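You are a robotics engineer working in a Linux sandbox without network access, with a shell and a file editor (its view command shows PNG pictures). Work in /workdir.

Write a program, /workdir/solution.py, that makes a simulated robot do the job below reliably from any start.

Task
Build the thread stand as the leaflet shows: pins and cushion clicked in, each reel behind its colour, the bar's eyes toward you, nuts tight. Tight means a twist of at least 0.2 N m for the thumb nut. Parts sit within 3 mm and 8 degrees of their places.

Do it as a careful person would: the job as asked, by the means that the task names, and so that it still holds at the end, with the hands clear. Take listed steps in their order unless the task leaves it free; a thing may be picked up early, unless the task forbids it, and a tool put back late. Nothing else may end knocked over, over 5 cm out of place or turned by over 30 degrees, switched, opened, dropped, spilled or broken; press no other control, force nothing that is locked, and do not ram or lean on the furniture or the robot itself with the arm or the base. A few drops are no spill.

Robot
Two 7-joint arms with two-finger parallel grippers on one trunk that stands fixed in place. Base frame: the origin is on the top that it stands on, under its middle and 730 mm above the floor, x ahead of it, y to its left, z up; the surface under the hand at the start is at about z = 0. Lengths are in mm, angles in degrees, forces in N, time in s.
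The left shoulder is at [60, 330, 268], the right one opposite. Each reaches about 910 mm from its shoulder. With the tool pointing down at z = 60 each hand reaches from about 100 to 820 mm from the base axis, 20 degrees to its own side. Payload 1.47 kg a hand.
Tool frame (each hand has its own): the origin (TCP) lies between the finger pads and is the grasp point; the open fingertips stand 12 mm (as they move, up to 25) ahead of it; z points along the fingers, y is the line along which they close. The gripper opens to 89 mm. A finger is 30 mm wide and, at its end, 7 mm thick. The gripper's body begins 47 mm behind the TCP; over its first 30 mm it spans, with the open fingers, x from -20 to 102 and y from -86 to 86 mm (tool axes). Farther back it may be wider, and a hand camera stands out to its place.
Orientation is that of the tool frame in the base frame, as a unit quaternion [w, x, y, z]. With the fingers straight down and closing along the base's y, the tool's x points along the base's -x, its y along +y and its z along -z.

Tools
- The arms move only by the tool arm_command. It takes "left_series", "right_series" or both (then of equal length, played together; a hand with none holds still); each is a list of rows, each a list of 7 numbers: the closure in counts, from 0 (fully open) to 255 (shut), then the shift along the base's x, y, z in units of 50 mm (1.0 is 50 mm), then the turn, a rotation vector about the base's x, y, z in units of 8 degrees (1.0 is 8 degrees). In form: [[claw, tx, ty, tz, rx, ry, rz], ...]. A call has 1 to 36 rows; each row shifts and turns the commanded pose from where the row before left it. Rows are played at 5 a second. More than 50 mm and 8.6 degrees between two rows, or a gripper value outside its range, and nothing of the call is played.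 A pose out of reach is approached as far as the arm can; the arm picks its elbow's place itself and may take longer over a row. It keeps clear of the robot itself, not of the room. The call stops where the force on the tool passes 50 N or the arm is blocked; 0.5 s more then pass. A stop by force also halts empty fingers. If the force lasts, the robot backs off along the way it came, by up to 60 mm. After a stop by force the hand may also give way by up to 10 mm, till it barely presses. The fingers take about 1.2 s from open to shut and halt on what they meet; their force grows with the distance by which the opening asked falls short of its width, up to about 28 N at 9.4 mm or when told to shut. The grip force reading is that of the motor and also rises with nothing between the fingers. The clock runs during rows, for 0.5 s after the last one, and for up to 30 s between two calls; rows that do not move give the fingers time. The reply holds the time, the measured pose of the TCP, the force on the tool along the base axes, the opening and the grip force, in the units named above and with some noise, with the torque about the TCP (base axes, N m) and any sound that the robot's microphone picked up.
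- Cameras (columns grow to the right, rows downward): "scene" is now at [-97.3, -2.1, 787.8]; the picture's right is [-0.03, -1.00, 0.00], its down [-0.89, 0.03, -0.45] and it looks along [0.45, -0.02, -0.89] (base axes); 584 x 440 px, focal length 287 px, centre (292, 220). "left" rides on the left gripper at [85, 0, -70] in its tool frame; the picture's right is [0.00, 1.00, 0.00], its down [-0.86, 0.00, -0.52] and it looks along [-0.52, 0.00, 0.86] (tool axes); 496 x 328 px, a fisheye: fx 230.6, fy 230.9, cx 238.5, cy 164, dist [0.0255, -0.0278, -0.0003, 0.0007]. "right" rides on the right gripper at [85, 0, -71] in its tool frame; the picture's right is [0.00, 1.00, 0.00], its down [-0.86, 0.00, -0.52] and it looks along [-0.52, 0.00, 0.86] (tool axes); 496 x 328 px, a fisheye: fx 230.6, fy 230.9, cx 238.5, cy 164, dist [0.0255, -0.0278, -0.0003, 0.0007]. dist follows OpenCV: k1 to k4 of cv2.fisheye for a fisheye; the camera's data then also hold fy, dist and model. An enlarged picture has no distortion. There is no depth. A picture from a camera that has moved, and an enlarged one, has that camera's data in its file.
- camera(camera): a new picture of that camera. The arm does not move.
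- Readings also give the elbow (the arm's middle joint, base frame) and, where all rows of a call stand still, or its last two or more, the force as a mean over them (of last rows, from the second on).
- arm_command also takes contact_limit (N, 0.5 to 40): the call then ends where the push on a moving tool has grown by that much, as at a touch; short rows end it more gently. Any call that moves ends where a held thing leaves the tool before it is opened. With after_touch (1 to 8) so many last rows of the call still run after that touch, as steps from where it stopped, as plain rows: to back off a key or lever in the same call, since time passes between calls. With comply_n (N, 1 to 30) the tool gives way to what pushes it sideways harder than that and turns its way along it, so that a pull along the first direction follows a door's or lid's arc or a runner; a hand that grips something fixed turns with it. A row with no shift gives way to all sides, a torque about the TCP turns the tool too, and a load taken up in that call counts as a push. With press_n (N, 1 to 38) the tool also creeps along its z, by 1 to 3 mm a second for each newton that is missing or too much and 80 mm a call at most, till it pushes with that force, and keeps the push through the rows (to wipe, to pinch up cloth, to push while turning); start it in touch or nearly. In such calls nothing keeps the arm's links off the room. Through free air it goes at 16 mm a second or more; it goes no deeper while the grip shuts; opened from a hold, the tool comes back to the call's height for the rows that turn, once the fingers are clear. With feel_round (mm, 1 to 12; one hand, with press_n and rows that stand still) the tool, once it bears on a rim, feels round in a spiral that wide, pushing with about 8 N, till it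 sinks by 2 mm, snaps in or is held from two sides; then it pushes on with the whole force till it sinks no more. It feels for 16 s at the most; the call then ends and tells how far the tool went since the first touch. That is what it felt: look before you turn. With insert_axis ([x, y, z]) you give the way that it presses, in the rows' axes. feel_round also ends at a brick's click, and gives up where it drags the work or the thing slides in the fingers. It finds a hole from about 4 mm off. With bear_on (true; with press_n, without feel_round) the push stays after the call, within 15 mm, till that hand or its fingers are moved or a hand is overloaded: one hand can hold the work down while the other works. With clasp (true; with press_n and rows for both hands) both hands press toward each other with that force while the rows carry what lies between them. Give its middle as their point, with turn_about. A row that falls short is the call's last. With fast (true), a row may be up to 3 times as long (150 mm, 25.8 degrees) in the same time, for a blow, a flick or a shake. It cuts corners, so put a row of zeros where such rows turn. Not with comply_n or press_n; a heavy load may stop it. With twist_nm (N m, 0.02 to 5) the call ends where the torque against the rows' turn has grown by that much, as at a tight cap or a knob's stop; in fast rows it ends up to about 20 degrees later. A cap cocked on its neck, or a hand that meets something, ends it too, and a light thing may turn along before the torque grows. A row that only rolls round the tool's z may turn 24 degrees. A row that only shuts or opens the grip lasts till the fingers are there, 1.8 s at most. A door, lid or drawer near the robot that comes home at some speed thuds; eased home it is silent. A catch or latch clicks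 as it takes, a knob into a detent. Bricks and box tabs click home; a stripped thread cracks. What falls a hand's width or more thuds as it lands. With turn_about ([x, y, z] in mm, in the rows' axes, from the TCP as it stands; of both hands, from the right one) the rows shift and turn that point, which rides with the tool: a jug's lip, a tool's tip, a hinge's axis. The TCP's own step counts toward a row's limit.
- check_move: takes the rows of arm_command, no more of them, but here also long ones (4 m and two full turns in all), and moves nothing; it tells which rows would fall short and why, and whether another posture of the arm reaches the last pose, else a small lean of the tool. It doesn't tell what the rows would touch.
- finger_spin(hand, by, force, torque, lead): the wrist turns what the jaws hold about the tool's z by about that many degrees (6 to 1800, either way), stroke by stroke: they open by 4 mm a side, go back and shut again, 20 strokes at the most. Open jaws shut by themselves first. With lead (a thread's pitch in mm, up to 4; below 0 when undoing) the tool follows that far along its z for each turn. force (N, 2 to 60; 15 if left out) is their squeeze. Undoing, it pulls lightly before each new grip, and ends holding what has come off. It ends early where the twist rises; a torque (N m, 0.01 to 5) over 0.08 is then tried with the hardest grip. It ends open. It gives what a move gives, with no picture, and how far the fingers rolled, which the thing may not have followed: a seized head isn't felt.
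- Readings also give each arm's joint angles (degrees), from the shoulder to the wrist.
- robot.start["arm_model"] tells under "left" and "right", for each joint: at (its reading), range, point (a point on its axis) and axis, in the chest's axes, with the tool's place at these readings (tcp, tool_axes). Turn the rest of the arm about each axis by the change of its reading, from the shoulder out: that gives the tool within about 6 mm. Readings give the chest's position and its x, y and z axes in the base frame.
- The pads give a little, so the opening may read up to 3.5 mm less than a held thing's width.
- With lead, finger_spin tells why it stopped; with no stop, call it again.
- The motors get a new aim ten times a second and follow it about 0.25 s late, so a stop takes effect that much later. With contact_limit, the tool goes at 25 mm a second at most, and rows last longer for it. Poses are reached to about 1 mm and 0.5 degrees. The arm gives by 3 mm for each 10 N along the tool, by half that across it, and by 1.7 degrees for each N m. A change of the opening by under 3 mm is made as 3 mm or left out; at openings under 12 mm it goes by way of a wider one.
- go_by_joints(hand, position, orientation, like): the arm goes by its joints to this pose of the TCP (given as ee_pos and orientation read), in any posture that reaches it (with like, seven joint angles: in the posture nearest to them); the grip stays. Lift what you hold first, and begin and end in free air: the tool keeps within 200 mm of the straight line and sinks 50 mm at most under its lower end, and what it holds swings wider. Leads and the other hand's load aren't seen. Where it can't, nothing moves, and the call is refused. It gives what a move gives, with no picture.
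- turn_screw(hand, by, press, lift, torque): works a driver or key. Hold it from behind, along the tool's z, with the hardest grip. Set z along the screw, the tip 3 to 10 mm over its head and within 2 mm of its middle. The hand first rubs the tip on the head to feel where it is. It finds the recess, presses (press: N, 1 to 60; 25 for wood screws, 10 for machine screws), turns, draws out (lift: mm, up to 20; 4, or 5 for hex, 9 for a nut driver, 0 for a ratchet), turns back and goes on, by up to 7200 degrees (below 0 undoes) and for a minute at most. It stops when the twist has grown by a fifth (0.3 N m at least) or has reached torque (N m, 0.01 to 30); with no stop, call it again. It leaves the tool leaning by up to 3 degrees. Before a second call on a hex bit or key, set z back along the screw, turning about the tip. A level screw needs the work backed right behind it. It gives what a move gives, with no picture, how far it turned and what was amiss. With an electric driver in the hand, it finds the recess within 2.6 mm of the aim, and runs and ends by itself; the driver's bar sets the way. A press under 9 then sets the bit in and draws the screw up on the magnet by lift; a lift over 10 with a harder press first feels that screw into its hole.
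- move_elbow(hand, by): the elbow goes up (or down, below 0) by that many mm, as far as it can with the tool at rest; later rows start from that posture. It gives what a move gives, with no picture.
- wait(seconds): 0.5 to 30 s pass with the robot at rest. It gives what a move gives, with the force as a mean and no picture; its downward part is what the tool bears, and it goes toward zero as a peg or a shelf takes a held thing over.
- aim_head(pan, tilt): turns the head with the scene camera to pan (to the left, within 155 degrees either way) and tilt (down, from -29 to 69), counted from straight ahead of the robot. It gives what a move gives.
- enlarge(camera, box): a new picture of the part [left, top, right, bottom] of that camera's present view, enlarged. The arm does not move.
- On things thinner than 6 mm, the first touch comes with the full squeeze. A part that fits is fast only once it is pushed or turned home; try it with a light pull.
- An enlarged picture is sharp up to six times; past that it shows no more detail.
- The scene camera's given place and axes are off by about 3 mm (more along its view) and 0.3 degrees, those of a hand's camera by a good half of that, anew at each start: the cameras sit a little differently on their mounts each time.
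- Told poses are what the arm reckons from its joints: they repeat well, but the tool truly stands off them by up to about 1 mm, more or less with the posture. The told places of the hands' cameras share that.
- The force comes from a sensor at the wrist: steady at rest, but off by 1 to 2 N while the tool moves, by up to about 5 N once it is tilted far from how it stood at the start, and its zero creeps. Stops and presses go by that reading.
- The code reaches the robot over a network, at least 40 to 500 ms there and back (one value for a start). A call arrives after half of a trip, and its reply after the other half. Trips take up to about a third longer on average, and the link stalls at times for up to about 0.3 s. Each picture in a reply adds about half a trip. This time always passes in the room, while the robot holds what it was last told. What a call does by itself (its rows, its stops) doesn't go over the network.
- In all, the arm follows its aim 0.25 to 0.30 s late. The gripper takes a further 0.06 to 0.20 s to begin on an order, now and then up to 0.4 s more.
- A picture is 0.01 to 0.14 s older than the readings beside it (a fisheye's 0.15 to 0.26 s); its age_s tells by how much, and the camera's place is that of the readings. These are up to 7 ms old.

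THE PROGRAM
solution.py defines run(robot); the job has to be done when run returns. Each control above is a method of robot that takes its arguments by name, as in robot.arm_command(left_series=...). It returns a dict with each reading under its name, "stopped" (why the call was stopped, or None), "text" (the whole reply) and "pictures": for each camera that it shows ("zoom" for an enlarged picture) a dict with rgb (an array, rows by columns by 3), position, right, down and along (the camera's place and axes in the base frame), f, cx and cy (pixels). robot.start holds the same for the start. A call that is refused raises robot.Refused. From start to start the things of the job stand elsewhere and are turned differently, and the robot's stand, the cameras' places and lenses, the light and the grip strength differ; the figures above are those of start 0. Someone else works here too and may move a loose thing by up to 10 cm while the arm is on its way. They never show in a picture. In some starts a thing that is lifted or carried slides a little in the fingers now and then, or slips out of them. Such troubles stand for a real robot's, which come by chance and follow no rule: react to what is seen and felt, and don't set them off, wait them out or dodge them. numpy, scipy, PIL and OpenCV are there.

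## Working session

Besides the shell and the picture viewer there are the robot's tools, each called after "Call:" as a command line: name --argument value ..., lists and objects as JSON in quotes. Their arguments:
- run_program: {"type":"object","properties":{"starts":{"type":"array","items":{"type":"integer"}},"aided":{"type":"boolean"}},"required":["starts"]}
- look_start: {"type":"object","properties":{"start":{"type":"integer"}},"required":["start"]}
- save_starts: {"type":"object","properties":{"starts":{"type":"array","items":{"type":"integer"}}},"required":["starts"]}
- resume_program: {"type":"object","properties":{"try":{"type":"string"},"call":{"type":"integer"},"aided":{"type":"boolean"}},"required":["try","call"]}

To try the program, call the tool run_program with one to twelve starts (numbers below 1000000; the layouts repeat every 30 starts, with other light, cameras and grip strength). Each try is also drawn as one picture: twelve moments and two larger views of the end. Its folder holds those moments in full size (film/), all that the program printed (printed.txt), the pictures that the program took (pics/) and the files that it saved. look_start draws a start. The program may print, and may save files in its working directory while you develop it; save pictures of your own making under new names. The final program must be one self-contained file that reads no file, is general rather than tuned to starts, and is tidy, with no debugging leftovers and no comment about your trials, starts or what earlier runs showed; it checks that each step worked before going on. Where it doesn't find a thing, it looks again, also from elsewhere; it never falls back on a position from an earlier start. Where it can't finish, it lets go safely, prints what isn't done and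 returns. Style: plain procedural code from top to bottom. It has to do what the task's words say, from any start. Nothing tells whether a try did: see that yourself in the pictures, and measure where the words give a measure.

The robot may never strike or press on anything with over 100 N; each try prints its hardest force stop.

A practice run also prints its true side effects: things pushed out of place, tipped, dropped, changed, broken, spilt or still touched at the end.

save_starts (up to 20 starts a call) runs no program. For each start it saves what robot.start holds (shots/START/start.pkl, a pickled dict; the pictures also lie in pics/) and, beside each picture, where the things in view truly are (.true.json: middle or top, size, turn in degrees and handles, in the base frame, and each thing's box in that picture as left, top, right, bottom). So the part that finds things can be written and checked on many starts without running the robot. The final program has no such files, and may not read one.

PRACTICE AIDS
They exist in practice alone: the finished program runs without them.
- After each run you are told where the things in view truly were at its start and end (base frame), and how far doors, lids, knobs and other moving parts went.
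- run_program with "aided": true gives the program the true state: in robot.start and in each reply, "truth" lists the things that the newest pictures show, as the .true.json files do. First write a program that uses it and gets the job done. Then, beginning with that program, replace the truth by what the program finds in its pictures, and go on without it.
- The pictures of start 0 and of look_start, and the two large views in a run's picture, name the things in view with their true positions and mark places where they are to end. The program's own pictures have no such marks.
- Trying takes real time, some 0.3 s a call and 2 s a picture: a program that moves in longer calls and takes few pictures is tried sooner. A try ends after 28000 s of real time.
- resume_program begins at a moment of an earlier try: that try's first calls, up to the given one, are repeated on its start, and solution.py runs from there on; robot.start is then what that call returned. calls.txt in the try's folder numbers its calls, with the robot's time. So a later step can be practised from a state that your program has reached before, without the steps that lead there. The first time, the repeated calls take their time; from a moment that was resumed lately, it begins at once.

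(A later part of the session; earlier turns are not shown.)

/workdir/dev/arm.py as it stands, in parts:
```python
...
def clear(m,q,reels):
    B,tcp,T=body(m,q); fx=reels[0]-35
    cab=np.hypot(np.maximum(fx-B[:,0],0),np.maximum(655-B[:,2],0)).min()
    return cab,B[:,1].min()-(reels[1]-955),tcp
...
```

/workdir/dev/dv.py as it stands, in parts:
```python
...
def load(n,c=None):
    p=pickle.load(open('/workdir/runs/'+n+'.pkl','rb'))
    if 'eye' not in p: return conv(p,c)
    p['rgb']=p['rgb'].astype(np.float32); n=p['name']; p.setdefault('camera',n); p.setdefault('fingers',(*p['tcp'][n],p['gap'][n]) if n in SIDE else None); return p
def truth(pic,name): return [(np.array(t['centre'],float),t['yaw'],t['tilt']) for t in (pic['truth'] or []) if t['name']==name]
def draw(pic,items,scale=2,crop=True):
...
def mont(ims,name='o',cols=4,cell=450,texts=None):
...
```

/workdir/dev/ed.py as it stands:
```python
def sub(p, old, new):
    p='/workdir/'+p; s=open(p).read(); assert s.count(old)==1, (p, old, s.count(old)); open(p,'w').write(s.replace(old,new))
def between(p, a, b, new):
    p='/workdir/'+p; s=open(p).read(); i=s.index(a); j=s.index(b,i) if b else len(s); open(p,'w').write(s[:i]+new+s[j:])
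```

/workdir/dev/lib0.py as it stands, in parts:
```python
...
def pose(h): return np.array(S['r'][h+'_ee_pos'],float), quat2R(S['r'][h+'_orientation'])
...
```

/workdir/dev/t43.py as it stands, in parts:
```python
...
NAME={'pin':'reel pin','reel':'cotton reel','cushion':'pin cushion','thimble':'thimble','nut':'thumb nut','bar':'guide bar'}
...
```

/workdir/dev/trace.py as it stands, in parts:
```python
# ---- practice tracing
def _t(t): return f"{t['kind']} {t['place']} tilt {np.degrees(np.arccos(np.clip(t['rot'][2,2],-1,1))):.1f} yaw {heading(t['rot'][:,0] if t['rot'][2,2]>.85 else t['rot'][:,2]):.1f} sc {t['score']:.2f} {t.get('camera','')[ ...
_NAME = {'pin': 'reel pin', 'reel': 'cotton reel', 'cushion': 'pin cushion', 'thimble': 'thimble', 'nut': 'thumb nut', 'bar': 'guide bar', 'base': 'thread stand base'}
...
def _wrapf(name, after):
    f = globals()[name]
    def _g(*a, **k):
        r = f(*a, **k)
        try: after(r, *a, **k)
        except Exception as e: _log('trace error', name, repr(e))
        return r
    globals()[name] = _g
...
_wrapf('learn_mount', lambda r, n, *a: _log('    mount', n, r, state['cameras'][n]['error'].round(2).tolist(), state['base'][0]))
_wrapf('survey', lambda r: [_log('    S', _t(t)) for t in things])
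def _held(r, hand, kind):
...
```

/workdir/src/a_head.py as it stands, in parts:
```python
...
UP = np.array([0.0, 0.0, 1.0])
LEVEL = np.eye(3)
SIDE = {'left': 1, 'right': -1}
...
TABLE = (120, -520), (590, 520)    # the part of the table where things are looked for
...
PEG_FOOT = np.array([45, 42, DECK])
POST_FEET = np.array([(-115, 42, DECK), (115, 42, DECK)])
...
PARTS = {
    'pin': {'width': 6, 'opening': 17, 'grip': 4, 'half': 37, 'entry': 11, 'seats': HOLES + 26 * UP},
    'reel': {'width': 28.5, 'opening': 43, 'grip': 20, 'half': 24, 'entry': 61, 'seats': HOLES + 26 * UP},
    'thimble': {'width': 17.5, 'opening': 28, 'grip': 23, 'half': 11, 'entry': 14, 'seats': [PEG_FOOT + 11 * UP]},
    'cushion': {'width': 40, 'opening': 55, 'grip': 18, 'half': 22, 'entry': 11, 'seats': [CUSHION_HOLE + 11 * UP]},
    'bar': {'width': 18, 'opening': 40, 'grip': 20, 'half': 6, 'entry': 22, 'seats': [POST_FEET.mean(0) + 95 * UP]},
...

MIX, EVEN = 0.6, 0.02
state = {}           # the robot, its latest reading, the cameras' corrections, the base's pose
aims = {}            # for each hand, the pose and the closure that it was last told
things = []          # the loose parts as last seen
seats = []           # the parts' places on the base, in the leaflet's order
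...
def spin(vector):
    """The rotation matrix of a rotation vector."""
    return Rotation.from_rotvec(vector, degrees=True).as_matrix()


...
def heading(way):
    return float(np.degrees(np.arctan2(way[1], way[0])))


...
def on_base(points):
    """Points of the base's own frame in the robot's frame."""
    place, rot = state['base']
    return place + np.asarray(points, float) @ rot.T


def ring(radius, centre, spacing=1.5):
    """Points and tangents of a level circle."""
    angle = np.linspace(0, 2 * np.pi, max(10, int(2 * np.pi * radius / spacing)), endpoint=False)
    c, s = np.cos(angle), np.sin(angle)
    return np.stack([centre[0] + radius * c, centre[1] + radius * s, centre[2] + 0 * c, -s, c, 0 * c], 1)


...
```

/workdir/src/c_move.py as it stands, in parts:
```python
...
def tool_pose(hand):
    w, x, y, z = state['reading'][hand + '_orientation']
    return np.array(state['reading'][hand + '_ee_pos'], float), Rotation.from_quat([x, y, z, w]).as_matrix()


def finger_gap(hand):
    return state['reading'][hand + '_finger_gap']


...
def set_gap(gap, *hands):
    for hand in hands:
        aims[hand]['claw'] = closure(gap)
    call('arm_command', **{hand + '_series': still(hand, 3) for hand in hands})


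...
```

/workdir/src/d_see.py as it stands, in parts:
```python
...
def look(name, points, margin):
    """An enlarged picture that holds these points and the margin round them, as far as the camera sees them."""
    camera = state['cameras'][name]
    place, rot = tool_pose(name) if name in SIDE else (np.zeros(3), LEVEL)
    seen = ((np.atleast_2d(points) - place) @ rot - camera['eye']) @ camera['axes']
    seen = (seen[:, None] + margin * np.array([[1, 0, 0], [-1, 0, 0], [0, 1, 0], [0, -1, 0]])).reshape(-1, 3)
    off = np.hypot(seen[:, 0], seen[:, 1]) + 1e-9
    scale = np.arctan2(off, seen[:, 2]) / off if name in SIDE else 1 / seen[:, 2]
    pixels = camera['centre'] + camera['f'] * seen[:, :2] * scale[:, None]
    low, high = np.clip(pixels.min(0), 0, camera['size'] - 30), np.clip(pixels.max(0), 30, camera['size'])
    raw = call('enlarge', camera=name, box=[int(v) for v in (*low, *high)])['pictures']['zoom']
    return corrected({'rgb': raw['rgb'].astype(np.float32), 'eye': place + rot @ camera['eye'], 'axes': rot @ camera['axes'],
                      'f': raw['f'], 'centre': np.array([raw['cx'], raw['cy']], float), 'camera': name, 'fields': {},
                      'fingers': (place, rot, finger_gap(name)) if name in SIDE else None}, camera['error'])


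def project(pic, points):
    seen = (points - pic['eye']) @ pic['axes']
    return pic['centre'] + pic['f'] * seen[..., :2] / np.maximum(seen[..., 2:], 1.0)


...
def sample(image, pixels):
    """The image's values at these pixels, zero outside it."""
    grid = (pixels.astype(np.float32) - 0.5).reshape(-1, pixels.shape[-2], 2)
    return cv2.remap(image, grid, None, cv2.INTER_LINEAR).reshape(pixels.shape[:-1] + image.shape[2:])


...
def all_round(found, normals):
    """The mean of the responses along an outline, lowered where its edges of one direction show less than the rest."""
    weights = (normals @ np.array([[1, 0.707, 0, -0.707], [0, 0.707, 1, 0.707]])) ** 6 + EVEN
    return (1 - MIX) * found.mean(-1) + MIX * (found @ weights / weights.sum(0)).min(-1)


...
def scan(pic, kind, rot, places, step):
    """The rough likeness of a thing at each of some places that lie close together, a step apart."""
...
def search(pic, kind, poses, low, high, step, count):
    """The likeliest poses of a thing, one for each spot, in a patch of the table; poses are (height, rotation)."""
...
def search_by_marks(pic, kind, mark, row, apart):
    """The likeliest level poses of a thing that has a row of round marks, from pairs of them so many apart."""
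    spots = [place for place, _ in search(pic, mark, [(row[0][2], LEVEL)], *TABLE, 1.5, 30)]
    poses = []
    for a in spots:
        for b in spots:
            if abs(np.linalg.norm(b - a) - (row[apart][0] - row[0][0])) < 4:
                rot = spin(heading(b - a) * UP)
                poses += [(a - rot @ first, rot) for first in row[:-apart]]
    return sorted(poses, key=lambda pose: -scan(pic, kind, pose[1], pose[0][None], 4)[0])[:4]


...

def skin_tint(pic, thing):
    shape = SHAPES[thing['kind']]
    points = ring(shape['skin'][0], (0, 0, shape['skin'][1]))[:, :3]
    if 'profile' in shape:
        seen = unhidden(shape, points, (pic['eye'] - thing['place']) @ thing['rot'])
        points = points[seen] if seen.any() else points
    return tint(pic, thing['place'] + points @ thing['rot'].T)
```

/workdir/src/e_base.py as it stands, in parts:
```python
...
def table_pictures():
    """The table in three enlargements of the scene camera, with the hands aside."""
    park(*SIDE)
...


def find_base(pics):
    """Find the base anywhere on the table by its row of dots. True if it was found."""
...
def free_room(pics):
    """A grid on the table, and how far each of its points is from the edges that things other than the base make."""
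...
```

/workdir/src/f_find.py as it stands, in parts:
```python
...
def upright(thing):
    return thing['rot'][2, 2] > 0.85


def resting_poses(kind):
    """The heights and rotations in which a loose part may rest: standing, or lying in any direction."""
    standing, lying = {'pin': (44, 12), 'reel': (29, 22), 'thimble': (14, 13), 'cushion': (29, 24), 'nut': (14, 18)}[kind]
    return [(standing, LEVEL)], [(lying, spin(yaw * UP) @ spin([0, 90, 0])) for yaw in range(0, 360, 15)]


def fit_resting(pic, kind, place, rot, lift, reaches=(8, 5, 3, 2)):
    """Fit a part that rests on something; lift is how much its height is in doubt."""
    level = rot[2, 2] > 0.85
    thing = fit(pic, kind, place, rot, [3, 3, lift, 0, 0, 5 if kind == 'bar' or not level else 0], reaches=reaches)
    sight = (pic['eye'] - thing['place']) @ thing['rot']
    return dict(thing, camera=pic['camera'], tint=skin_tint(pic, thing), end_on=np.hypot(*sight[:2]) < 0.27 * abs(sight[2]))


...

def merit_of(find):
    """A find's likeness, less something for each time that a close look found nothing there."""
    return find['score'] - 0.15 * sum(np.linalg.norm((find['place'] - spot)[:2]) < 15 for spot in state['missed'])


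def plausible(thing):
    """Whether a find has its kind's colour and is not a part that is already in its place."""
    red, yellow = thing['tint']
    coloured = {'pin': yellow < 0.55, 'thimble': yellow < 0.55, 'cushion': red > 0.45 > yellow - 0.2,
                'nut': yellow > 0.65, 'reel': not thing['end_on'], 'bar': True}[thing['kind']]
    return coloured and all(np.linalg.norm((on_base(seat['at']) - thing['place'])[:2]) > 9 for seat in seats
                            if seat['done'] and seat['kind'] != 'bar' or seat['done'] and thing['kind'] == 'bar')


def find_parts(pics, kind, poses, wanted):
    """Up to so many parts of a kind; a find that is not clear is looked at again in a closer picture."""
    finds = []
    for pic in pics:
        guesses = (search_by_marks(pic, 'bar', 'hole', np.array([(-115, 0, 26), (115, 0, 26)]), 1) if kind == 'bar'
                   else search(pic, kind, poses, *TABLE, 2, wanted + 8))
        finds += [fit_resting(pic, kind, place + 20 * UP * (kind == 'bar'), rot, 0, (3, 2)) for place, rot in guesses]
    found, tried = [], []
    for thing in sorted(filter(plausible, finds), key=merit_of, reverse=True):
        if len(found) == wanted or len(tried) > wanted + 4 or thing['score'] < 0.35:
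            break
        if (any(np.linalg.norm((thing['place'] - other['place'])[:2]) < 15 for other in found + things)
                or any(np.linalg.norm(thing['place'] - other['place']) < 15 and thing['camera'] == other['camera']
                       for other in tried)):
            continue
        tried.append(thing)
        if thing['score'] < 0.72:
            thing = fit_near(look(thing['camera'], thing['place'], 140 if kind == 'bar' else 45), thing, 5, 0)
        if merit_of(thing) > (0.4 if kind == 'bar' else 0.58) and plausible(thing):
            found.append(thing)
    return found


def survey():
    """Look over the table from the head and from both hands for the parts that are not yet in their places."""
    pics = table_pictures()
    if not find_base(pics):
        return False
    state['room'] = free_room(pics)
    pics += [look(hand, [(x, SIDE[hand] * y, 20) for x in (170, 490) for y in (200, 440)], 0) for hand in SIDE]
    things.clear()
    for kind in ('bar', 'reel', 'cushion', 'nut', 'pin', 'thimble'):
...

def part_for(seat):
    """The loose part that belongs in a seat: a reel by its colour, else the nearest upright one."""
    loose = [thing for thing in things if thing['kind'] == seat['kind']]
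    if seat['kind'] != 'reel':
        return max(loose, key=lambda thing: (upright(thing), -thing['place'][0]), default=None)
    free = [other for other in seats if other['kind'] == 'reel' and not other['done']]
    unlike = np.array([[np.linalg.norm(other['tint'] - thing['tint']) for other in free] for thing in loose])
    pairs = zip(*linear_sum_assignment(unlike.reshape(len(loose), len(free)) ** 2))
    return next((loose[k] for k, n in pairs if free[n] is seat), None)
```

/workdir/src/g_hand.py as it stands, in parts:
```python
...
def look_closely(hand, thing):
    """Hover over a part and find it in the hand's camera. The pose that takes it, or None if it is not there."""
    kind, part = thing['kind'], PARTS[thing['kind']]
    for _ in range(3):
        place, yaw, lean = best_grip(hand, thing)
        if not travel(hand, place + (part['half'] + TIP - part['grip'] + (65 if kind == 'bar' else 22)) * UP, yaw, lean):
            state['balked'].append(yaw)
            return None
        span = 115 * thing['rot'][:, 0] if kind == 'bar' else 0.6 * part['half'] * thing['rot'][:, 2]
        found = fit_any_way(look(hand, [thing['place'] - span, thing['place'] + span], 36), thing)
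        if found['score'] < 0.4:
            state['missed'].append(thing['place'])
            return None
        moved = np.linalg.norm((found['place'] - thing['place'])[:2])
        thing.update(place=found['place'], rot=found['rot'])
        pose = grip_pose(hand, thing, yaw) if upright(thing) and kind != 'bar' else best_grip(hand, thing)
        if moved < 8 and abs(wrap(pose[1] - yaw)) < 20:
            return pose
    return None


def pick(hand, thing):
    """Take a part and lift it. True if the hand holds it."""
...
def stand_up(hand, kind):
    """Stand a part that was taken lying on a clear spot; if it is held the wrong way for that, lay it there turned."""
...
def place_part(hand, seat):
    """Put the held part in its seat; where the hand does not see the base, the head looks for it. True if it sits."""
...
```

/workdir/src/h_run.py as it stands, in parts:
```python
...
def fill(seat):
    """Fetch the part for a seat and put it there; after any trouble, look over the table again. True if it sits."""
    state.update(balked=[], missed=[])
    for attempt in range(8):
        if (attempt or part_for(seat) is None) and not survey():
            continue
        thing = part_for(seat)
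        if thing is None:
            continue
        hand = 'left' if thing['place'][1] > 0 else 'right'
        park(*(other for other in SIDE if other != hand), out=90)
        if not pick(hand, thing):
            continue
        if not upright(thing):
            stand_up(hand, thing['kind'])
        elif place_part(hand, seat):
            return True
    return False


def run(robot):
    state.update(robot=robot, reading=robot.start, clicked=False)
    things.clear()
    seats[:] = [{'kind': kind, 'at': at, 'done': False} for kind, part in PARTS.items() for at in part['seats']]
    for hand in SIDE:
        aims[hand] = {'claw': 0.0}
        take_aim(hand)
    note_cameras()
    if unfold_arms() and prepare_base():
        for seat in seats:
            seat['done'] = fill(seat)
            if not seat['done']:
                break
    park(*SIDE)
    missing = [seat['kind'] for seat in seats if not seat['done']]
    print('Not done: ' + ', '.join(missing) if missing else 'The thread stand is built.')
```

```bash
cd /workdir; cat > /tmp/e.py <<'P'
exec(open('/workdir/dev/ed.py').read())
F='src/f_find.py'; D='src/d_see.py'; H='src/h_run.py'; G='src/g_hand.py'
sub('src/a_head.py','MIX, EVEN = 0.6, 0.02\n','')
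sub(D,'** 6 + EVEN','** 6 + 0.02'); sub(D,'(1 - MIX) * found.mean(-1) + MIX *','0.4 * found.mean(-1) + 0.6 *')
sub(D,'def skin_tint','''def bareness(pic, place):
    """Near 1 where a small thing is ringed by one even colour, and lower amid clutter."""
    circle = ring(21 * pic['f'] / np.linalg.norm(place - pic['eye']), (*project(pic, place), 0), 3)[:, :2]
    colours = np.log(sample(cv2.GaussianBlur(pic['rgb'], (0, 0), 1.5), circle) + 15)
    change = colours - np.median(colours, axis=0)
    return float(np.mean(np.exp(-(change.mean(1) / 0.25) ** 2 - (change.std(1) / 0.046) ** 2)))


def skin_tint''')
sub(F,'''    sight = (pic['eye'] - thing['place']) @ thing['rot']
    return dict(thing, camera=pic['camera'], tint=skin_tint(pic, thing), end_on=np.hypot(*sight[:2]) < 0.27 * abs(sight[2]))
''','''    sight = pic['eye'] - thing['place']
    return dict(thing, tint=skin_tint(pic, thing), sight=sight / np.linalg.norm(sight))
''')
sub(F,"{'pin': (44, 12), 'reel': (29, 22), 'thimble': (14, 13), 'cushion': (29, 24), 'nut': (14, 18)}","{'pin': (44, 10), 'reel': (29, 20), 'thimble': (13, 10), 'cushion': (29, 22), 'nut': (14, 16)}")
between(F,'def merit_of','def part_for','''def plausible(thing):
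    """Whether a find has its kind's colour, and is neither a fixture of the base nor a part that is in its place."""
    red, yellow = thing['tint']
    coloured = {'pin': yellow < 0.55, 'thimble': yellow < 0.55, 'cushion': red > 0.45 > yellow - 0.2, 'nut': yellow > 0.65,
                'reel': abs(thing['sight'] @ thing['rot'][:, 2]) < 0.965, 'bar': True}[thing['kind']]
    taken = on_base([PEG_FOOT + 7 * UP, *(POST_FEET + 55 * UP)] + [seat['at'] for seat in seats if seat['done']])
    return coloured and np.linalg.norm(np.cross(taken - thing['place'], thing['sight']), axis=1).min() > 11


def merit_of(pic, find):
    """A find's likeness, less something far from where parts were seen and where a close look found nothing.

    The thimble mirrors the table and shows only faintly, so it also counts if it lies by itself.
    """
    astray = min((np.linalg.norm((find['place'] - spot)[:2]) for spot in state['spots']), default=0)
    missed = sum(np.linalg.norm((find['place'] - spot)[:2]) < 20 for spot in state['missed'])
    merit = find['score'] - 0.2 * missed - 0.04 * (not upright(find))
    if find['kind'] == 'thimble' or not upright(find):
        merit += 0.35 * (bareness(pic, find['place']) - 0.6) - min(0.002 * max(astray - 115, 0), 0.25)
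    return merit


def find_parts(pics, kind, pose_sets, least):
    """Add the likeliest parts of a kind to the loose things, as many as are missing."""
    wanted = sum(seat['kind'] == kind and not seat['done'] for seat in seats) - sum(thing['kind'] == kind for thing in things)
    finds = []
    for pic in pics if wanted else []:
        if kind == 'bar':
            guesses = search_by_marks(pic, 'bar', 'hole', np.array([(-115, 0, 26), (115, 0, 26)]), 1)
            guesses = [(place + 20 * UP, rot) for place, rot in guesses]
        else:
            guesses = [guess for poses in pose_sets for guess in search(pic, kind, poses, *TABLE, 2, wanted + 4)]
        fits = [fit_resting(pic, kind, *guess, 0, (4, 3, 2)) for guess in guesses]
        finds += [dict(find, merit=merit_of(pic, find)) for find in fits if plausible(find)]
    for find in sorted(finds, key=lambda find: -find['merit']):
        if wanted and find['merit'] > least and all(np.linalg.norm((find['place'] - thing['place'])[:2]) > 18 for thing in things):
            things.append(find)
            wanted -= 1
            if find['score'] > 0.6 and kind != 'thimble':
                state['spots'].append(find['place'])


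def survey(seat):
    """Look over the table from the head and both hands for the loose parts; for this seat's, also lying or half hidden."""
    pics = table_pictures()
    if not find_base(pics):
        return False
    state['room'] = free_room(pics)
    sides = [look(hand, [(x, SIDE[hand] * y, 20) for x in (170, 490) for y in (200, 440)], 0) for hand in SIDE]
    tiles = [look('scene', [(x + dx, y + dy, 20) for dx in (-130, 130) for dy in (-130, 130)], 0)
             for x in (270, 460) for y in (390, 195, 0, -195, -390)]
    things.clear()
    find_parts(pics + sides, 'bar', [], 0.4)
    for kind in ('reel', 'cushion', 'nut', 'pin', 'thimble'):
        find_parts(tiles + sides, kind, resting_poses(kind)[:1], 0.6 if kind == 'thimble' else 0.5)
    if part_for(seat) is None and seat['kind'] != 'bar':
        find_parts(tiles + sides, seat['kind'], resting_poses(seat['kind']), 0.36)
    return True


''')
sub(F,'''        return max(loose, key=lambda thing: (upright(thing), -thing['place'][0]), default=None)''','''        return max(loose, key=lambda thing: (upright(thing), thing['merit'] > 0.56, -thing['place'][0]), default=None)''')
sub(F,"a reel by its colour, else the nearest upright one.","a reel by its colour, else the nearest that stands and was seen clearly.")
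sub(H,"and not survey():","and not survey(seat):")
sub(H,"clicked=False)","clicked=False, spots=[])")
sub(H,'''        if not pick(hand, thing):
            continue
        if not upright(thing):
            stand_up(hand, thing['kind'])
        elif place_part(hand, seat):
            return True
''','''        if not pick(hand, thing):
            continue
        if not upright(thing):
            stand_up(hand, thing['kind'])
        elif place_part(hand, seat):
            return True
        state['spots'].append(tool_pose(hand)[0])
''')
sub(G,'''    state['balked'].append(yaw)
    set_gap(part['opening'], hand)
    return False
''','''    if finger_gap(hand) < 2:
        state['missed'].append(thing['place'])
    state['balked'].append(yaw)
    set_gap(part['opening'], hand)
    return False
''')
sub(D,", 'camera': name, 'fields': {}",", 'fields': {}")
T='dev/trace.py'
sub(T,"{t.get('camera','')[:1]}","m{t.get('merit',0):.2f}")
sub(T,"_wrapf('survey', lambda r: [","_wrapf('survey', lambda r, seat: [")
P
python /tmp/e.py; grep -n "'camera'" src/*.py; cat > dev/t53.py <<'P'
__name__='x'; exec(open('/workdir/dev/t43.py').read())
for run in sys.argv[1:]:
    N=len(glob.glob(f'/workdir/runs/{run}/p0*.pkl')); P=[load(f'{run}/p{i:03d}') for i in range(N)]
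    state.update(base=P[-1]['base'],missed=[],spots=[]); seats[:]=[{'kind':k,'at':at,'done':False} for k,part in PARTS.items() for at in part['seats']]
    Q=[P[13],P[16]]+P[3:13]; table_pictures=lambda: P[:3]; look=lambda *a: Q.pop(0); t0=time.time()
    survey(seats[12]); o=f'{run[9:]} {time.time()-t0:.0f}s'
    for kind in NAME:
        T=sum([truth(p,NAME[kind]) for p in P],[]); o+=f' | {kind[:3]} '+' '.join(f"{t['merit']:.2f}{'' if upright(t) else 'L'}"+('' if kind=='nut' or any(np.linalg.norm((t['place']-x[0])[:2])<15 for x in T) else f"!{t['place'][:2].round()}") for t in things if t['kind']==kind)
    print(o,flush=True)
P
python dev/t53.py 022_start{12,19,24,3} > /tmp/a.txt & python dev/t53.py 022_start{42,54,7,17}; wait; cat /tmp/a.txt
```

```text
42 62s | pin 0.75 0.71 0.69 0.68 0.68 0.64 | ree 0.80 0.80 0.78 0.76 0.76 0.74 | cus 0.80 | thi 0.63L | nut 0.92 0.89 | bar 0.56
54 69s | pin 0.72 0.67 0.67 0.65 0.62 0.57 | ree 0.84 0.83 0.82 0.82 0.80 0.77 | cus 0.81 | thi 0.71L | nut 0.93 0.91 | bar 0.77
7 62s | pin 0.85 0.80 0.76 0.70 0.66 0.66 | ree 0.85 0.80 0.77 0.74 0.74 0.73 | cus 0.97 | thi 0.58 | nut 0.91 0.91 | bar 0.60
17 26s | pin 0.80 0.74 0.74 0.73 0.72 0.67 | ree 0.84 0.81 0.81 0.80 0.78 0.78 | cus 0.77 | thi 0.60 | nut 0.83 0.80 | bar 0.61
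12 66s | pin 0.71 0.69 0.60 0.59 0.58 0.53 | ree 0.80 0.77 0.73 0.73 0.72 0.71 | cus 0.73 | thi 0.44L | nut 0.86 0.85 | bar 0.52
19 63s | pin 0.71 0.70 0.69 0.64 0.60 0.60 | ree 0.82 0.78 0.77 0.75 0.74 0.70 | cus 0.82 | thi 0.68L | nut 0.90 0.90 | bar 0.78
24 63s | pin 0.69 0.63 0.63 0.62 0.59 0.57 | ree 0.83 0.81 0.79 0.79 0.70 0.65 | cus 0.79 | thi 0.64L | nut 0.91 0.85 | bar 0.77
3 21s | pin 0.89 0.88 0.87 0.85 0.83 0.68 | ree 0.80 0.80 0.79 0.79 0.77 0.75 | cus 0.85 | thi 0.77 | nut 0.92 0.91 | bar 
```

```bash
cd /workdir; cat > dev/t54.py <<'P'
__name__='x'; exec(open('/workdir/dev/t43.py').read())
ims=[];tx=[]
for run in sys.argv[1:]:
    N=len(glob.glob(f'/workdir/runs/{run}/p0*.pkl')); P=[load(f'{run}/p{i:03d}') for i in range(N)]
    state.update(base=P[-1]['base'],missed=[],spots=[]); seats[:]=[{'kind':k,'at':at,'done':False} for k,part in PARTS.items() for at in part['seats']]
    T=sum([truth(p,'guide bar') for p in P],[])[0]; o=run[9:]
    for p in P[1:3]+[P[16]]:
        sp=[pl for pl,_ in search(p,'hole',[(26,LEVEL)],*TABLE,1.5,60)]
        rk=[[i for i,s in enumerate(sp) if np.linalg.norm((s-T[0]-[dx,0,0])[:2])<10] for dx in (-115,115)]
        F=[fit_resting(p,'bar',pl+20*UP,r,0,(4,3,2)) for pl,r in search_by_marks(p,'bar','hole',np.array([(-115,0,26),(115,0,26)]),1)]
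        o+=f" | {rk} "+' '.join(f"{f['score']:.2f}{'' if plausible(f) else 'x'}{'*' if np.linalg.norm(f['place']-T[0])<12 else ''}" for f in F)
        if run==sys.argv[1]: ims.append(draw(p,F[:1],1,False))
    print(o)
mont(ims,cols=3,cell=520)
P
python dev/t54.py 022_start{3,12,42,7,17,19}
```

```text
3 | [[2], [0]] 0.20* 0.23* 0.16 0.19 | [[2, 54], [0]] 0.24* 0.22* 0.18 0.17 | [[], []] 0.06 0.03 0.06 0.09
12 | [[2], [0]] 0.50* 0.52* 0.10 0.10 | [[1], [0]] 0.51* 0.49* 0.11 0.09 | [[], []] 0.10 0.10 0.04 0.09
42 | [[0, 53], [3]] 0.27 0.27 0.56* 0.15 | [[0, 28], [1]] 0.54* 0.15 0.14 0.12 | [[], []] 0.28 0.11 0.26 0.10
7 | [[4], [0]] 0.58* 0.58* 0.09 0.07 | [[2], [0]] 0.22* 0.23* 0.57* 0.60* | [[0], [1]] 0.16 0.20 0.21 0.20
17 | [[2, 22], [0]] 0.55* 0.61* 0.09 0.14 | [[3, 6], [0]] 0.55* 0.18 0.18 0.13* | [[], []] 0.12 0.11 0.11 0.14
19 | [[1], [3]] 0.14 0.54* 0.13x 0.13 | [[1, 39], [0]] 0.54* 0.58* 0.14 0.16 | [[0, 51], [1]] 0.78* 0.51* 0.12 0.15
```

View /workdir/pics/o.png

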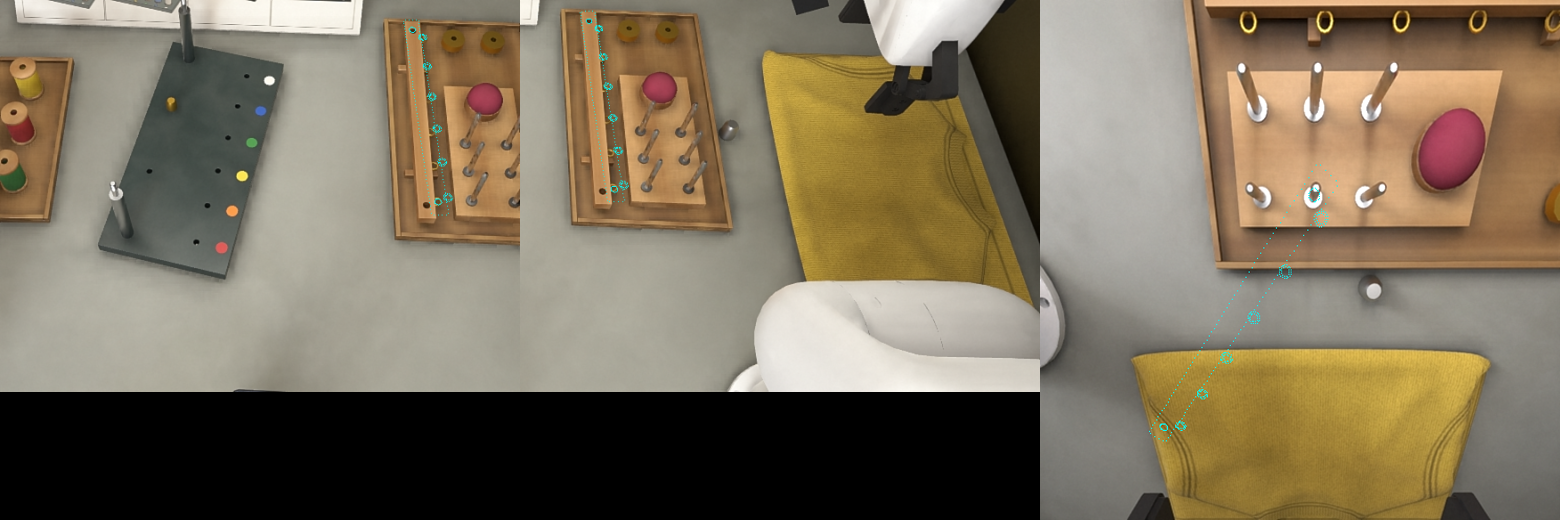

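```bash
cd /workdir; python - <<'P'
exec(open('/workdir/dev/ed.py').read())
D='src/d_see.py'
sub(D,'''(row[apart][0] - row[0][0])) < 4:
                rot = spin(heading(b - a) * UP)
                poses += [(a - rot @ first, rot) for first in row[:-apart]]
    return sorted(poses, key=lambda pose: -scan(pic, kind, pose[1], pose[0][None], 4)[0])[:4]''','''(row[apart][0] - row[0][0])) < 6:
                rot = spin(heading(b - a) * UP)
                poses += [((a + b - rot @ pair) / 2, rot) for pair in row[:-apart] + row[apart:]]
    return sorted(poses, key=lambda pose: -scan(pic, kind, pose[1], pose[0][None], 3)[0])[:6]''')
P
python dev/t54.py 022_start{3,12,42,7}; dev/mk.sh dev/wrap.py dev/trace.py; cp -r src src_023
```

```text
3 | [[2], [0]] 0.57* 0.19 0.21* 0.09 0.23* 0.20 | [[2, 54], [0]] 0.57* 0.24* 0.18 0.17 0.13 0.53* | [[], []] 0.06 0.05 0.04 0.02 0.04 0.03
12 | [[2], [0]] 0.50* 0.14 0.13 0.14 0.09 0.13 | [[1], [0]] 0.51* 0.11 0.14 0.13 0.10 0.15 | [[], []] 0.09 0.05 0.10 0.04 0.11 0.12
42 | [[0, 53], [3]] 0.27 0.28 0.17 0.16 0.18* 0.21* | [[0, 28], [1]] 0.25 0.14 0.14 0.14 0.22 0.20 | [[], []] 0.31 0.24 0.12 0.11 0.07 0.08
7 | [[4], [0]] 0.58* 0.58* 0.09 0.08 0.07 0.07 | [[2], [0]] 0.57* 0.60* 0.23* 0.22* 0.22* 0.22* | [[0], [1]] 0.20 0.16 0.20 0.20 0.25 0.12
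1248 solution.py
```

Call:
run_program --starts '[7,12,19,24,28,14,16,17]' --aided true

```text
start 7: the program ran to its end; ended at 1184 s after 516 calls; force stops 1, the hardest at 50 N; side effects: none; picture: runs/023_start7/film.png
truly, at the start (base frame, mm): thread stand base middle [269.0, 9.0, 64.0], turned 86.0 degrees; cotton reel middle [275.0, 223.0, 30.0], turned 0.0 degrees; cotton reel middle [215.0, 287.0, 30.0], turned 0.0 degrees; cotton reel middle [335.0, 223.0, 30.0], turned 0.0 degrees; cotton reel middle [215.0, 223.0, 30.0], turned 0.0 degrees; cotton reel middle [335.0, 287.0, 30.0], turned 0.0 degrees; cotton reel middle [275.0, 287.0, 30.0], turned 0.0 degrees; thimble middle [364.0, -340.0, 17.0], turned 13.0 degrees; guide bar middle [305.0, -220.0, 20.0], turned 0.0 degrees; reel pin middle [200.0, -265.0, 45.0], turned 0.0 degrees; reel pin middle [200.0, -310.0, 45.0], turned 0.0 degrees; reel pin middle [235.0, -265.0, 45.0], turned 0.0 degrees; reel pin middle [235.0, -310.0, 45.0], turned 0.0 degrees; reel pin middle [270.0, -265.0, 45.0], turned 0.0 degrees; reel pin middle [270.0, -310.0, 45.0], turned 0.0 degrees; pin cushion middle [319.0, -288.0, 30.0], turned 0.0 degrees
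truly, at the end (base frame, mm): thread stand base middle [240.0, -3.0, 64.0], turned -88.0 degrees; cotton reel middle [206.0, 104.0, 43.0], turned -2.0 degrees; cotton reel middle [209.0, 60.0, 43.0], turned -22.0 degrees; cotton reel middle [210.0, 17.0, 43.0], turned -57.0 degrees; cotton reel middle [212.0, -26.0, 44.0], turned -31.0 degrees; cotton reel middle [213.0, -68.0, 43.0], turned -60.0 degrees; cotton reel middle [214.0, -112.0, 43.0], turned -54.0 degrees; thimble middle [284.0, -47.0, 27.0], turned 66.0 degrees; guide bar middle [278.0, -2.0, 111.0], turned -88.0 degrees; reel pin middle [214.0, -112.0, 42.0], turned -42.0 degrees; reel pin middle [211.0, -25.0, 43.0], turned -1.0 degrees; reel pin middle [213.0, -69.0, 42.0], turned 55.0 degrees; pin cushion middle [281.0, 38.0, 27.0], turned 36.0 degrees; thumb nut middle [278.0, 113.0, 124.0], turned 90.0 degrees; thumb nut middle [286.0, -117.0, 124.0], turned 12.0 degrees; pin tray middle [305.0, -270.0, 10.0], turned -90.0 degrees
The thread stand is built.

start 12: the program ran to its end; ended at 1076 s after 514 calls; force stops 1, the hardest at 61 N; side effects: none; picture: runs/023_start12/film.png
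truly, at the start (base frame, mm): thread stand base middle [356.0, 138.0, 64.0], turned -22.0 degrees; cotton reel middle [375.0, 323.0, 30.0], turned 0.0 degrees; cotton reel middle [315.0, 387.0, 30.0], turned 0.0 degrees; cotton reel middle [435.0, 323.0, 30.0], turned 0.0 degrees; cotton reel middle [315.0, 323.0, 30.0], turned 0.0 degrees; cotton reel middle [435.0, 387.0, 30.0], turned 0.0 degrees; cotton reel middle [375.0, 387.0, 30.0], turned 0.0 degrees; thimble middle [450.0, -280.0, 9.0], turned -178.0 degrees; guide bar middle [405.0, -120.0, 20.0], turned 0.0 degrees; reel pin middle [300.0, -165.0, 45.0], turned 0.0 degrees; reel pin middle [300.0, -210.0, 45.0], turned 0.0 degrees; reel pin middle [335.0, -165.0, 45.0], turned 0.0 degrees; reel pin middle [335.0, -210.0, 45.0], turned 0.0 degrees; reel pin middle [370.0, -165.0, 45.0], turned 0.0 degrees; reel pin middle [370.0, -210.0, 45.0], turned 0.0 degrees; pin cushion middle [419.0, -188.0, 30.0], turned 0.0 degrees
truly, at the end (base frame, mm): thread stand base middle [320.0, 77.0, 64.0], turned -88.0 degrees; cotton reel middle [287.0, 183.0, 44.0], turned 5.0 degrees; cotton reel middle [287.0, 140.0, 43.0], turned -60.0 degrees; cotton reel middle [289.0, 99.0, 43.0], turned -50.0 degrees; cotton reel middle [292.0, 54.0, 43.0], turned -42.0 degrees; cotton reel middle [292.0, 11.0, 43.0], turned -95.0 degrees; cotton reel middle [295.0, -32.0, 43.0], turned -77.0 degrees; thimble middle [113.0, 43.0, 9.0], turned 27.0 degrees; guide bar middle [405.0, -120.0, 20.0], turned 0.0 degrees; reel pin middle [288.0, 140.0, 42.0], turned 84.0 degrees; reel pin middle [287.0, 183.0, 43.0], turned 18.0 degrees; reel pin middle [289.0, 98.0, 42.0], turned 94.0 degrees; reel pin middle [291.0,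 54.0, 42.0], turned 32.0 degrees; reel pin middle [294.0, -32.0, 42.0], turned 47.0 degrees; reel pin middle [292.0, 11.0, 42.0], turned 2.0 degrees; pin cushion middle [419.0, -188.0, 30.0], turned 0.0 degrees
Not done: thimble, cushion, bar, nut, nut

start 19: the program ran to its end; ended at 1110 s after 655 calls; force stops 0; side effects: none; picture: runs/023_start19/film.png
truly, at the start (base frame, mm): thread stand base middle [315.0, -9.0, 64.0], turned 169.0 degrees; cotton reel middle [325.0, 173.0, 30.0], turned 0.0 degrees; cotton reel middle [265.0, 237.0, 30.0], turned 0.0 degrees; cotton reel middle [385.0, 173.0, 30.0], turned 0.0 degrees; cotton reel middle [265.0, 173.0, 30.0], turned 0.0 degrees; cotton reel middle [385.0, 237.0, 30.0], turned 0.0 degrees; cotton reel middle [325.0, 237.0, 30.0], turned 0.0 degrees; thimble middle [339.0, -438.0, 9.0], turned -173.0 degrees; guide bar middle [355.0, -270.0, 20.0], turned 0.0 degrees; reel pin middle [250.0, -315.0, 45.0], turned 0.0 degrees; reel pin middle [250.0, -360.0, 45.0], turned 0.0 degrees; reel pin middle [285.0, -315.0, 45.0], turned 0.0 degrees; reel pin middle [285.0, -360.0, 45.0], turned 0.0 degrees; reel pin middle [320.0, -315.0, 45.0], turned 0.0 degrees; reel pin middle [320.0, -360.0, 45.0], turned 0.0 degrees; pin cushion middle [369.0, -338.0, 30.0], turned 0.0 degrees
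truly, at the end (base frame, mm): thread stand base middle [274.0, -47.0, 64.0], turned -92.0 degrees; cotton reel middle [247.0, 61.0, 43.0], turned -41.0 degrees; cotton reel middle [246.0, 18.0, 43.0], turned -35.0 degrees; cotton reel middle [245.0, -25.0, 43.0], turned -41.0 degrees; cotton reel middle [243.0, -68.0, 43.0], turned -31.0 degrees; cotton reel middle [242.0, -111.0, 43.0], turned -66.0 degrees; cotton reel middle [241.0, -154.0, 43.0], turned -59.0 degrees; thimble middle [336.0, -440.0, 9.0], turned -169.0 degrees; guide bar middle [355.0, -270.0, 20.0], turned 0.0 degrees; reel pin middle [247.0, 61.0, 42.0], turned 53.0 degrees; reel pin middle [241.0, -154.0, 42.0], turned -54.0 degrees; reel pin middle [246.0, 18.0, 42.0], turned 38.0 degrees; reel pin middle [244.0, -25.0, 42.0], turned 48.0 degrees; reel pin middle [243.0, -68.0, 42.0], turned 94.0 degrees; reel pin middle [242.0, -111.0, 42.0], turned 52.0 degrees; pin cushion middle [369.0, -338.0, 30.0], turned 0.0 degrees
Not done: thimble, cushion, bar, nut, nut

start 24: the program ran to its end; ended at 1295 s after 564 calls; force stops 0; side effects: none; picture: runs/023_start24/film.png
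truly, at the start (base frame, mm): thread stand base middle [284.0, -83.0, 64.0], turned -20.0 degrees; cotton reel middle [325.0, 173.0, 30.0], turned 0.0 degrees; cotton reel middle [265.0, 237.0, 30.0], turned 0.0 degrees; cotton reel middle [385.0, 173.0, 30.0], turned 0.0 degrees; cotton reel middle [265.0, 173.0, 30.0], turned 0.0 degrees; cotton reel middle [385.0, 237.0, 30.0], turned 0.0 degrees; cotton reel middle [325.0, 237.0, 30.0], turned 0.0 degrees; thimble middle [364.0, -432.0, 9.0], turned 1.0 degrees; guide bar middle [355.0, -270.0, 20.0], turned 0.0 degrees; reel pin middle [250.0, -315.0, 45.0], turned 0.0 degrees; reel pin middle [250.0, -360.0, 45.0], turned 0.0 degrees; reel pin middle [285.0, -315.0, 45.0], turned 0.0 degrees; reel pin middle [285.0, -360.0, 45.0], turned 0.0 degrees; reel pin middle [320.0, -315.0, 45.0], turned 0.0 degrees; reel pin middle [320.0, -360.0, 45.0], turned 0.0 degrees; pin cushion middle [369.0, -338.0, 30.0], turned 0.0 degrees
truly, at the end (base frame, mm): thread stand base middle [273.0, -38.0, 64.0], turned -89.0 degrees; cotton reel middle [241.0, 69.0, 43.0], turned -35.0 degrees; cotton reel middle [242.0, 27.0, 43.0], turned -40.0 degrees; cotton reel middle [243.0, -16.0, 43.0], turned -32.0 degrees; cotton reel middle [243.0, -60.0, 43.0], turned -49.0 degrees; cotton reel middle [245.0, -103.0, 43.0], turned -54.0 degrees; cotton reel middle [246.0, -146.0, 43.0], turned -41.0 degrees; thimble middle [317.0, -82.0, 27.0], turned 126.0 degrees; guide bar middle [312.0, -37.0, 111.0], turned -89.0 degrees; reel pin middle [246.0, -146.0, 42.0], turned -72.0 degrees; reel pin middle [241.0, 69.0, 42.0], turned 77.0 degrees; reel pin middle [242.0, 26.0, 42.0], turned 40.0 degrees; reel pin middle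 [243.0, -17.0, 42.0], turned 54.0 degrees; reel pin middle [245.0, -103.0, 42.0], turned 58.0 degrees; reel pin middle [244.0, -60.0, 42.0], turned 100.0 degrees; pin cushion middle [314.0, 3.0, 28.0], turned 48.0 degrees
The thread stand is built.

start 28: the program ran to its end; ended at 753 s after 507 calls; force stops 0; side effects: none; picture: runs/023_start28/film.png
truly, at the start (base frame, mm): thread stand base middle [364.0, 155.0, 64.0], turned 17.0 degrees; cotton reel middle [375.0, 323.0, 30.0], turned 0.0 degrees; cotton reel middle [315.0, 387.0, 30.0], turned 0.0 degrees; cotton reel middle [435.0, 323.0, 30.0], turned 0.0 degrees; cotton reel middle [315.0, 323.0, 30.0], turned 0.0 degrees; cotton reel middle [435.0, 387.0, 30.0], turned 0.0 degrees; cotton reel middle [375.0, 387.0, 30.0], turned 0.0 degrees; thimble middle [375.0, -291.0, 11.0], turned -98.0 degrees; guide bar middle [405.0, -120.0, 20.0], turned 0.0 degrees; reel pin middle [300.0, -165.0, 45.0], turned 0.0 degrees; reel pin middle [300.0, -210.0, 45.0], turned 0.0 degrees; reel pin middle [335.0, -165.0, 45.0], turned 0.0 degrees; reel pin middle [335.0, -210.0, 45.0], turned 0.0 degrees; reel pin middle [370.0, -165.0, 45.0], turned 0.0 degrees; reel pin middle [370.0, -210.0, 45.0], turned 0.0 degrees; pin cushion middle [419.0, -188.0, 30.0], turned 0.0 degrees
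truly, at the end (base frame, mm): thread stand base middle [320.0, 79.0, 64.0], turned -88.0 degrees; cotton reel middle [286.0, 187.0, 43.0], turned -41.0 degrees; cotton reel middle [288.0, 141.0, 43.0], turned -51.0 degrees; cotton reel middle [288.0, 99.0, 43.0], turned -61.0 degrees; cotton reel middle [291.0, 56.0, 43.0], turned -60.0 degrees; cotton reel middle [292.0, 13.0, 43.0], turned -95.0 degrees; cotton reel middle [294.0, -30.0, 43.0], turned -77.0 degrees; thimble middle [363.0, 36.0, 27.0], turned -60.0 degrees; guide bar middle [405.0, -120.0, 20.0], turned 0.0 degrees; reel pin middle [288.0, 142.0, 42.0], turned 83.0 degrees; reel pin middle [286.0, 186.0, 42.0], turned 27.0 degrees; reel pin middle [290.0, 56.0, 42.0], turned 54.0 degrees; reel pin middle [289.0, 99.0, 42.0], turned 14.0 degrees; reel pin middle [293.0, -29.0, 42.0], turned 42.0 degrees; reel pin middle [292.0, 13.0, 42.0], turned 0.0 degrees; pin cushion middle [360.0, 120.0, 27.0], turned 21.0 degrees
Not done: bar, nut, nut

start 14: the program ran to its end; ended at 832 s after 408 calls; force stops 12, the hardest at 54 N; side effects: none; picture: runs/023_start14/film.png
truly, at the start (base frame, mm): thread stand base middle [248.0, 16.0, 64.0], turned 160.0 degrees; cotton reel middle [275.0, 223.0, 30.0], turned 0.0 degrees; cotton reel middle [215.0, 287.0, 30.0], turned 0.0 degrees; cotton reel middle [335.0, 223.0, 30.0], turned 0.0 degrees; cotton reel middle [215.0, 223.0, 30.0], turned 0.0 degrees; cotton reel middle [335.0, 287.0, 30.0], turned 0.0 degrees; cotton reel middle [275.0, 287.0, 30.0], turned 0.0 degrees; thimble middle [337.0, -405.0, 11.0], turned 17.0 degrees; guide bar middle [305.0, -220.0, 20.0], turned 0.0 degrees; reel pin middle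 [200.0, -265.0, 45.0], turned 0.0 degrees; reel pin middle [200.0, -310.0, 45.0], turned 0.0 degrees; reel pin middle [235.0, -265.0, 45.0], turned 0.0 degrees; reel pin middle [235.0, -310.0, 45.0], turned 0.0 degrees; reel pin middle [270.0, -265.0, 45.0], turned 0.0 degrees; reel pin middle [270.0, -310.0, 45.0], turned 0.0 degrees; pin cushion middle [319.0, -288.0, 30.0], turned 0.0 degrees
truly, at the end (base frame, mm): thread stand base middle [239.0, -4.0, 64.0], turned -92.0 degrees; cotton reel middle [275.0, 223.0, 30.0], turned 0.0 degrees; cotton reel middle [215.0, 287.0, 30.0], turned 0.0 degrees; cotton reel middle [335.0, 223.0, 30.0], turned 0.0 degrees; cotton reel middle [215.0, 223.0, 30.0], turned 0.0 degrees; cotton reel middle [335.0, 287.0, 30.0], turned 0.0 degrees; cotton reel middle [275.0, 287.0, 30.0], turned 0.0 degrees; thimble middle [337.0, -405.0, 11.0], turned 17.0 degrees; guide bar middle [304.0, -220.0, 20.0], turned 0.0 degrees; reel pin middle [212.0, 104.0, 42.0], turned 81.0 degrees; reel pin middle [199.0, -310.0, 45.0], turned 0.0 degrees; reel pin middle [211.0, 61.0, 47.0], turned 80.0 degrees; reel pin middle [234.0, -310.0, 45.0], turned 0.0 degrees; reel pin middle [269.0, -265.0, 45.0], turned 9.0 degrees; reel pin middle [270.0, -310.0, 45.0], turned -26.0 degrees; pin cushion middle [318.0, -288.0, 30.0], turned 0.0 degrees
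Not done: pin, pin, pin, pin, pin, reel, reel, reel, reel, reel, reel, thimble, cushion, bar, nut, nut

start 16: the program ran to its end; ended at 1362 s after 613 calls; force stops 0; side effects: none; picture: runs/023_start16/film.png
truly, at the start (base frame, mm): thread stand base middle [352.0, 6.0, 64.0], turned -98.0 degrees; cotton reel middle [375.0, 223.0, 30.0], turned 0.0 degrees; cotton reel middle [315.0, 287.0, 30.0], turned 0.0 degrees; cotton reel middle [435.0, 223.0, 30.0], turned 0.0 degrees; cotton reel middle [315.0, 223.0, 30.0], turned 0.0 degrees; cotton reel middle [435.0, 287.0, 30.0], turned 0.0 degrees; cotton reel middle [375.0, 287.0, 30.0], turned 0.0 degrees; thimble middle [392.0, -391.0, 11.0], turned 108.0 degrees; guide bar middle [405.0, -220.0, 20.0], turned 0.0 degrees; reel pin middle [300.0, -265.0, 45.0], turned 0.0 degrees; reel pin middle [300.0, -310.0, 45.0], turned 0.0 degrees; reel pin middle [335.0, -265.0, 45.0], turned 0.0 degrees; reel pin middle [335.0, -310.0, 45.0], turned 0.0 degrees; reel pin middle [370.0, -265.0, 45.0], turned 0.0 degrees; reel pin middle [370.0, -310.0, 45.0], turned 0.0 degrees; pin cushion middle [419.0, -288.0, 30.0], turned 0.0 degrees
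truly, at the end (base frame, mm): thread stand base middle [351.0, 4.0, 64.0], turned -98.0 degrees; cotton reel middle [337.0, 115.0, 43.0], turned 2.0 degrees; cotton reel middle [331.0, 73.0, 44.0], turned -2.0 degrees; cotton reel middle [325.0, 30.0, 43.0], turned -18.0 degrees; cotton reel middle [319.0, -13.0, 43.0], turned 97.0 degrees; cotton reel middle [312.0, -56.0, 43.0], turned -81.0 degrees; cotton reel middle [306.0, -98.0, 43.0], turned -54.0 degrees; thimble middle [387.0, -47.0, 27.0], turned 161.0 degrees; guide bar middle [388.0, -1.0, 111.0], turned -99.0 degrees; reel pin middle [331.0, 73.0, 43.0], turned 66.0 degrees; reel pin middle [337.0, 115.0, 42.0], turned 102.0 degrees; reel pin middle [318.0, -12.0, 42.0], turned 42.0 degrees; reel pin middle [324.0, 30.0, 42.0], turned 88.0 degrees; reel pin middle [312.0, -55.0, 42.0], turned 9.0 degrees; reel pin middle [305.0, -98.0, 42.0], turned 57.0 degrees; pin cushion middle [398.0, 38.0, 27.0], turned 24.0 degrees
The thread stand is built.

start 17: the program ran to its end; ended at 1087 s after 611 calls; force stops 6, the hardest at 50 N; side effects: none; picture: runs/023_start17/film.png
truly, at the start (base frame, mm): thread stand base middle [330.0, 118.0, 64.0], turned 18.0 degrees; cotton reel middle [377.0, 317.0, 30.0], turned 5.0 degrees; cotton reel middle [312.0, 375.0, 30.0], turned 5.0 degrees; cotton reel middle [437.0, 322.0, 30.0], turned 5.0 degrees; cotton reel middle [317.0, 311.0, 30.0], turned 5.0 degrees; cotton reel middle [431.0, 386.0, 30.0], turned 5.0 degrees; cotton reel middle [372.0, 381.0, 30.0], turned 5.0 degrees; thimble middle [475.0, -188.0, 17.0], turned 0.0 degrees; guide bar middle [405.0, -120.0, 20.0], turned 0.0 degrees; reel pin middle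 [300.0, -165.0, 45.0], turned 0.0 degrees; reel pin middle [300.0, -210.0, 45.0], turned 0.0 degrees; reel pin middle [335.0, -165.0, 45.0], turned 0.0 degrees; reel pin middle [335.0, -210.0, 45.0], turned 0.0 degrees; reel pin middle [370.0, -165.0, 45.0], turned 0.0 degrees; reel pin middle [370.0, -210.0, 45.0], turned 0.0 degrees; pin cushion middle [419.0, -188.0, 30.0], turned 0.0 degrees
truly, at the end (base frame, mm): thread stand base middle [323.0, 89.0, 64.0], turned -88.0 degrees; cotton reel middle [377.0, 317.0, 30.0], turned 5.0 degrees; cotton reel middle [312.0, 375.0, 30.0], turned 5.0 degrees; cotton reel middle [437.0, 322.0, 30.0], turned 5.0 degrees; cotton reel middle [317.0, 311.0, 30.0], turned 5.0 degrees; cotton reel middle [431.0, 386.0, 30.0], turned 5.0 degrees; cotton reel middle [372.0, 381.0, 30.0], turned 5.0 degrees; thimble middle [476.0, -188.0, 17.0], turned 0.0 degrees; guide bar middle [405.0, -121.0, 20.0], turned 0.0 degrees; reel pin middle [310.0, -189.0, 24.0], turned 143.0 degrees; reel pin middle [289.0, 196.0, 42.0], turned 31.0 degrees; reel pin middle [301.0, -198.0, 30.0], turned -54.0 degrees; reel pin middle [352.0, -197.0, 24.0], turned -51.0 degrees; reel pin middle [290.0, 153.0, 42.0], turned 42.0 degrees; reel pin middle [292.0, 110.0, 42.0], turned 42.0 degrees; pin cushion middle [420.0, -189.0, 30.0], turned 0.0 degrees
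Not done: pin, pin, pin, reel, reel, reel, reel, reel, reel, thimble, cushion, bar, nut, nut
```

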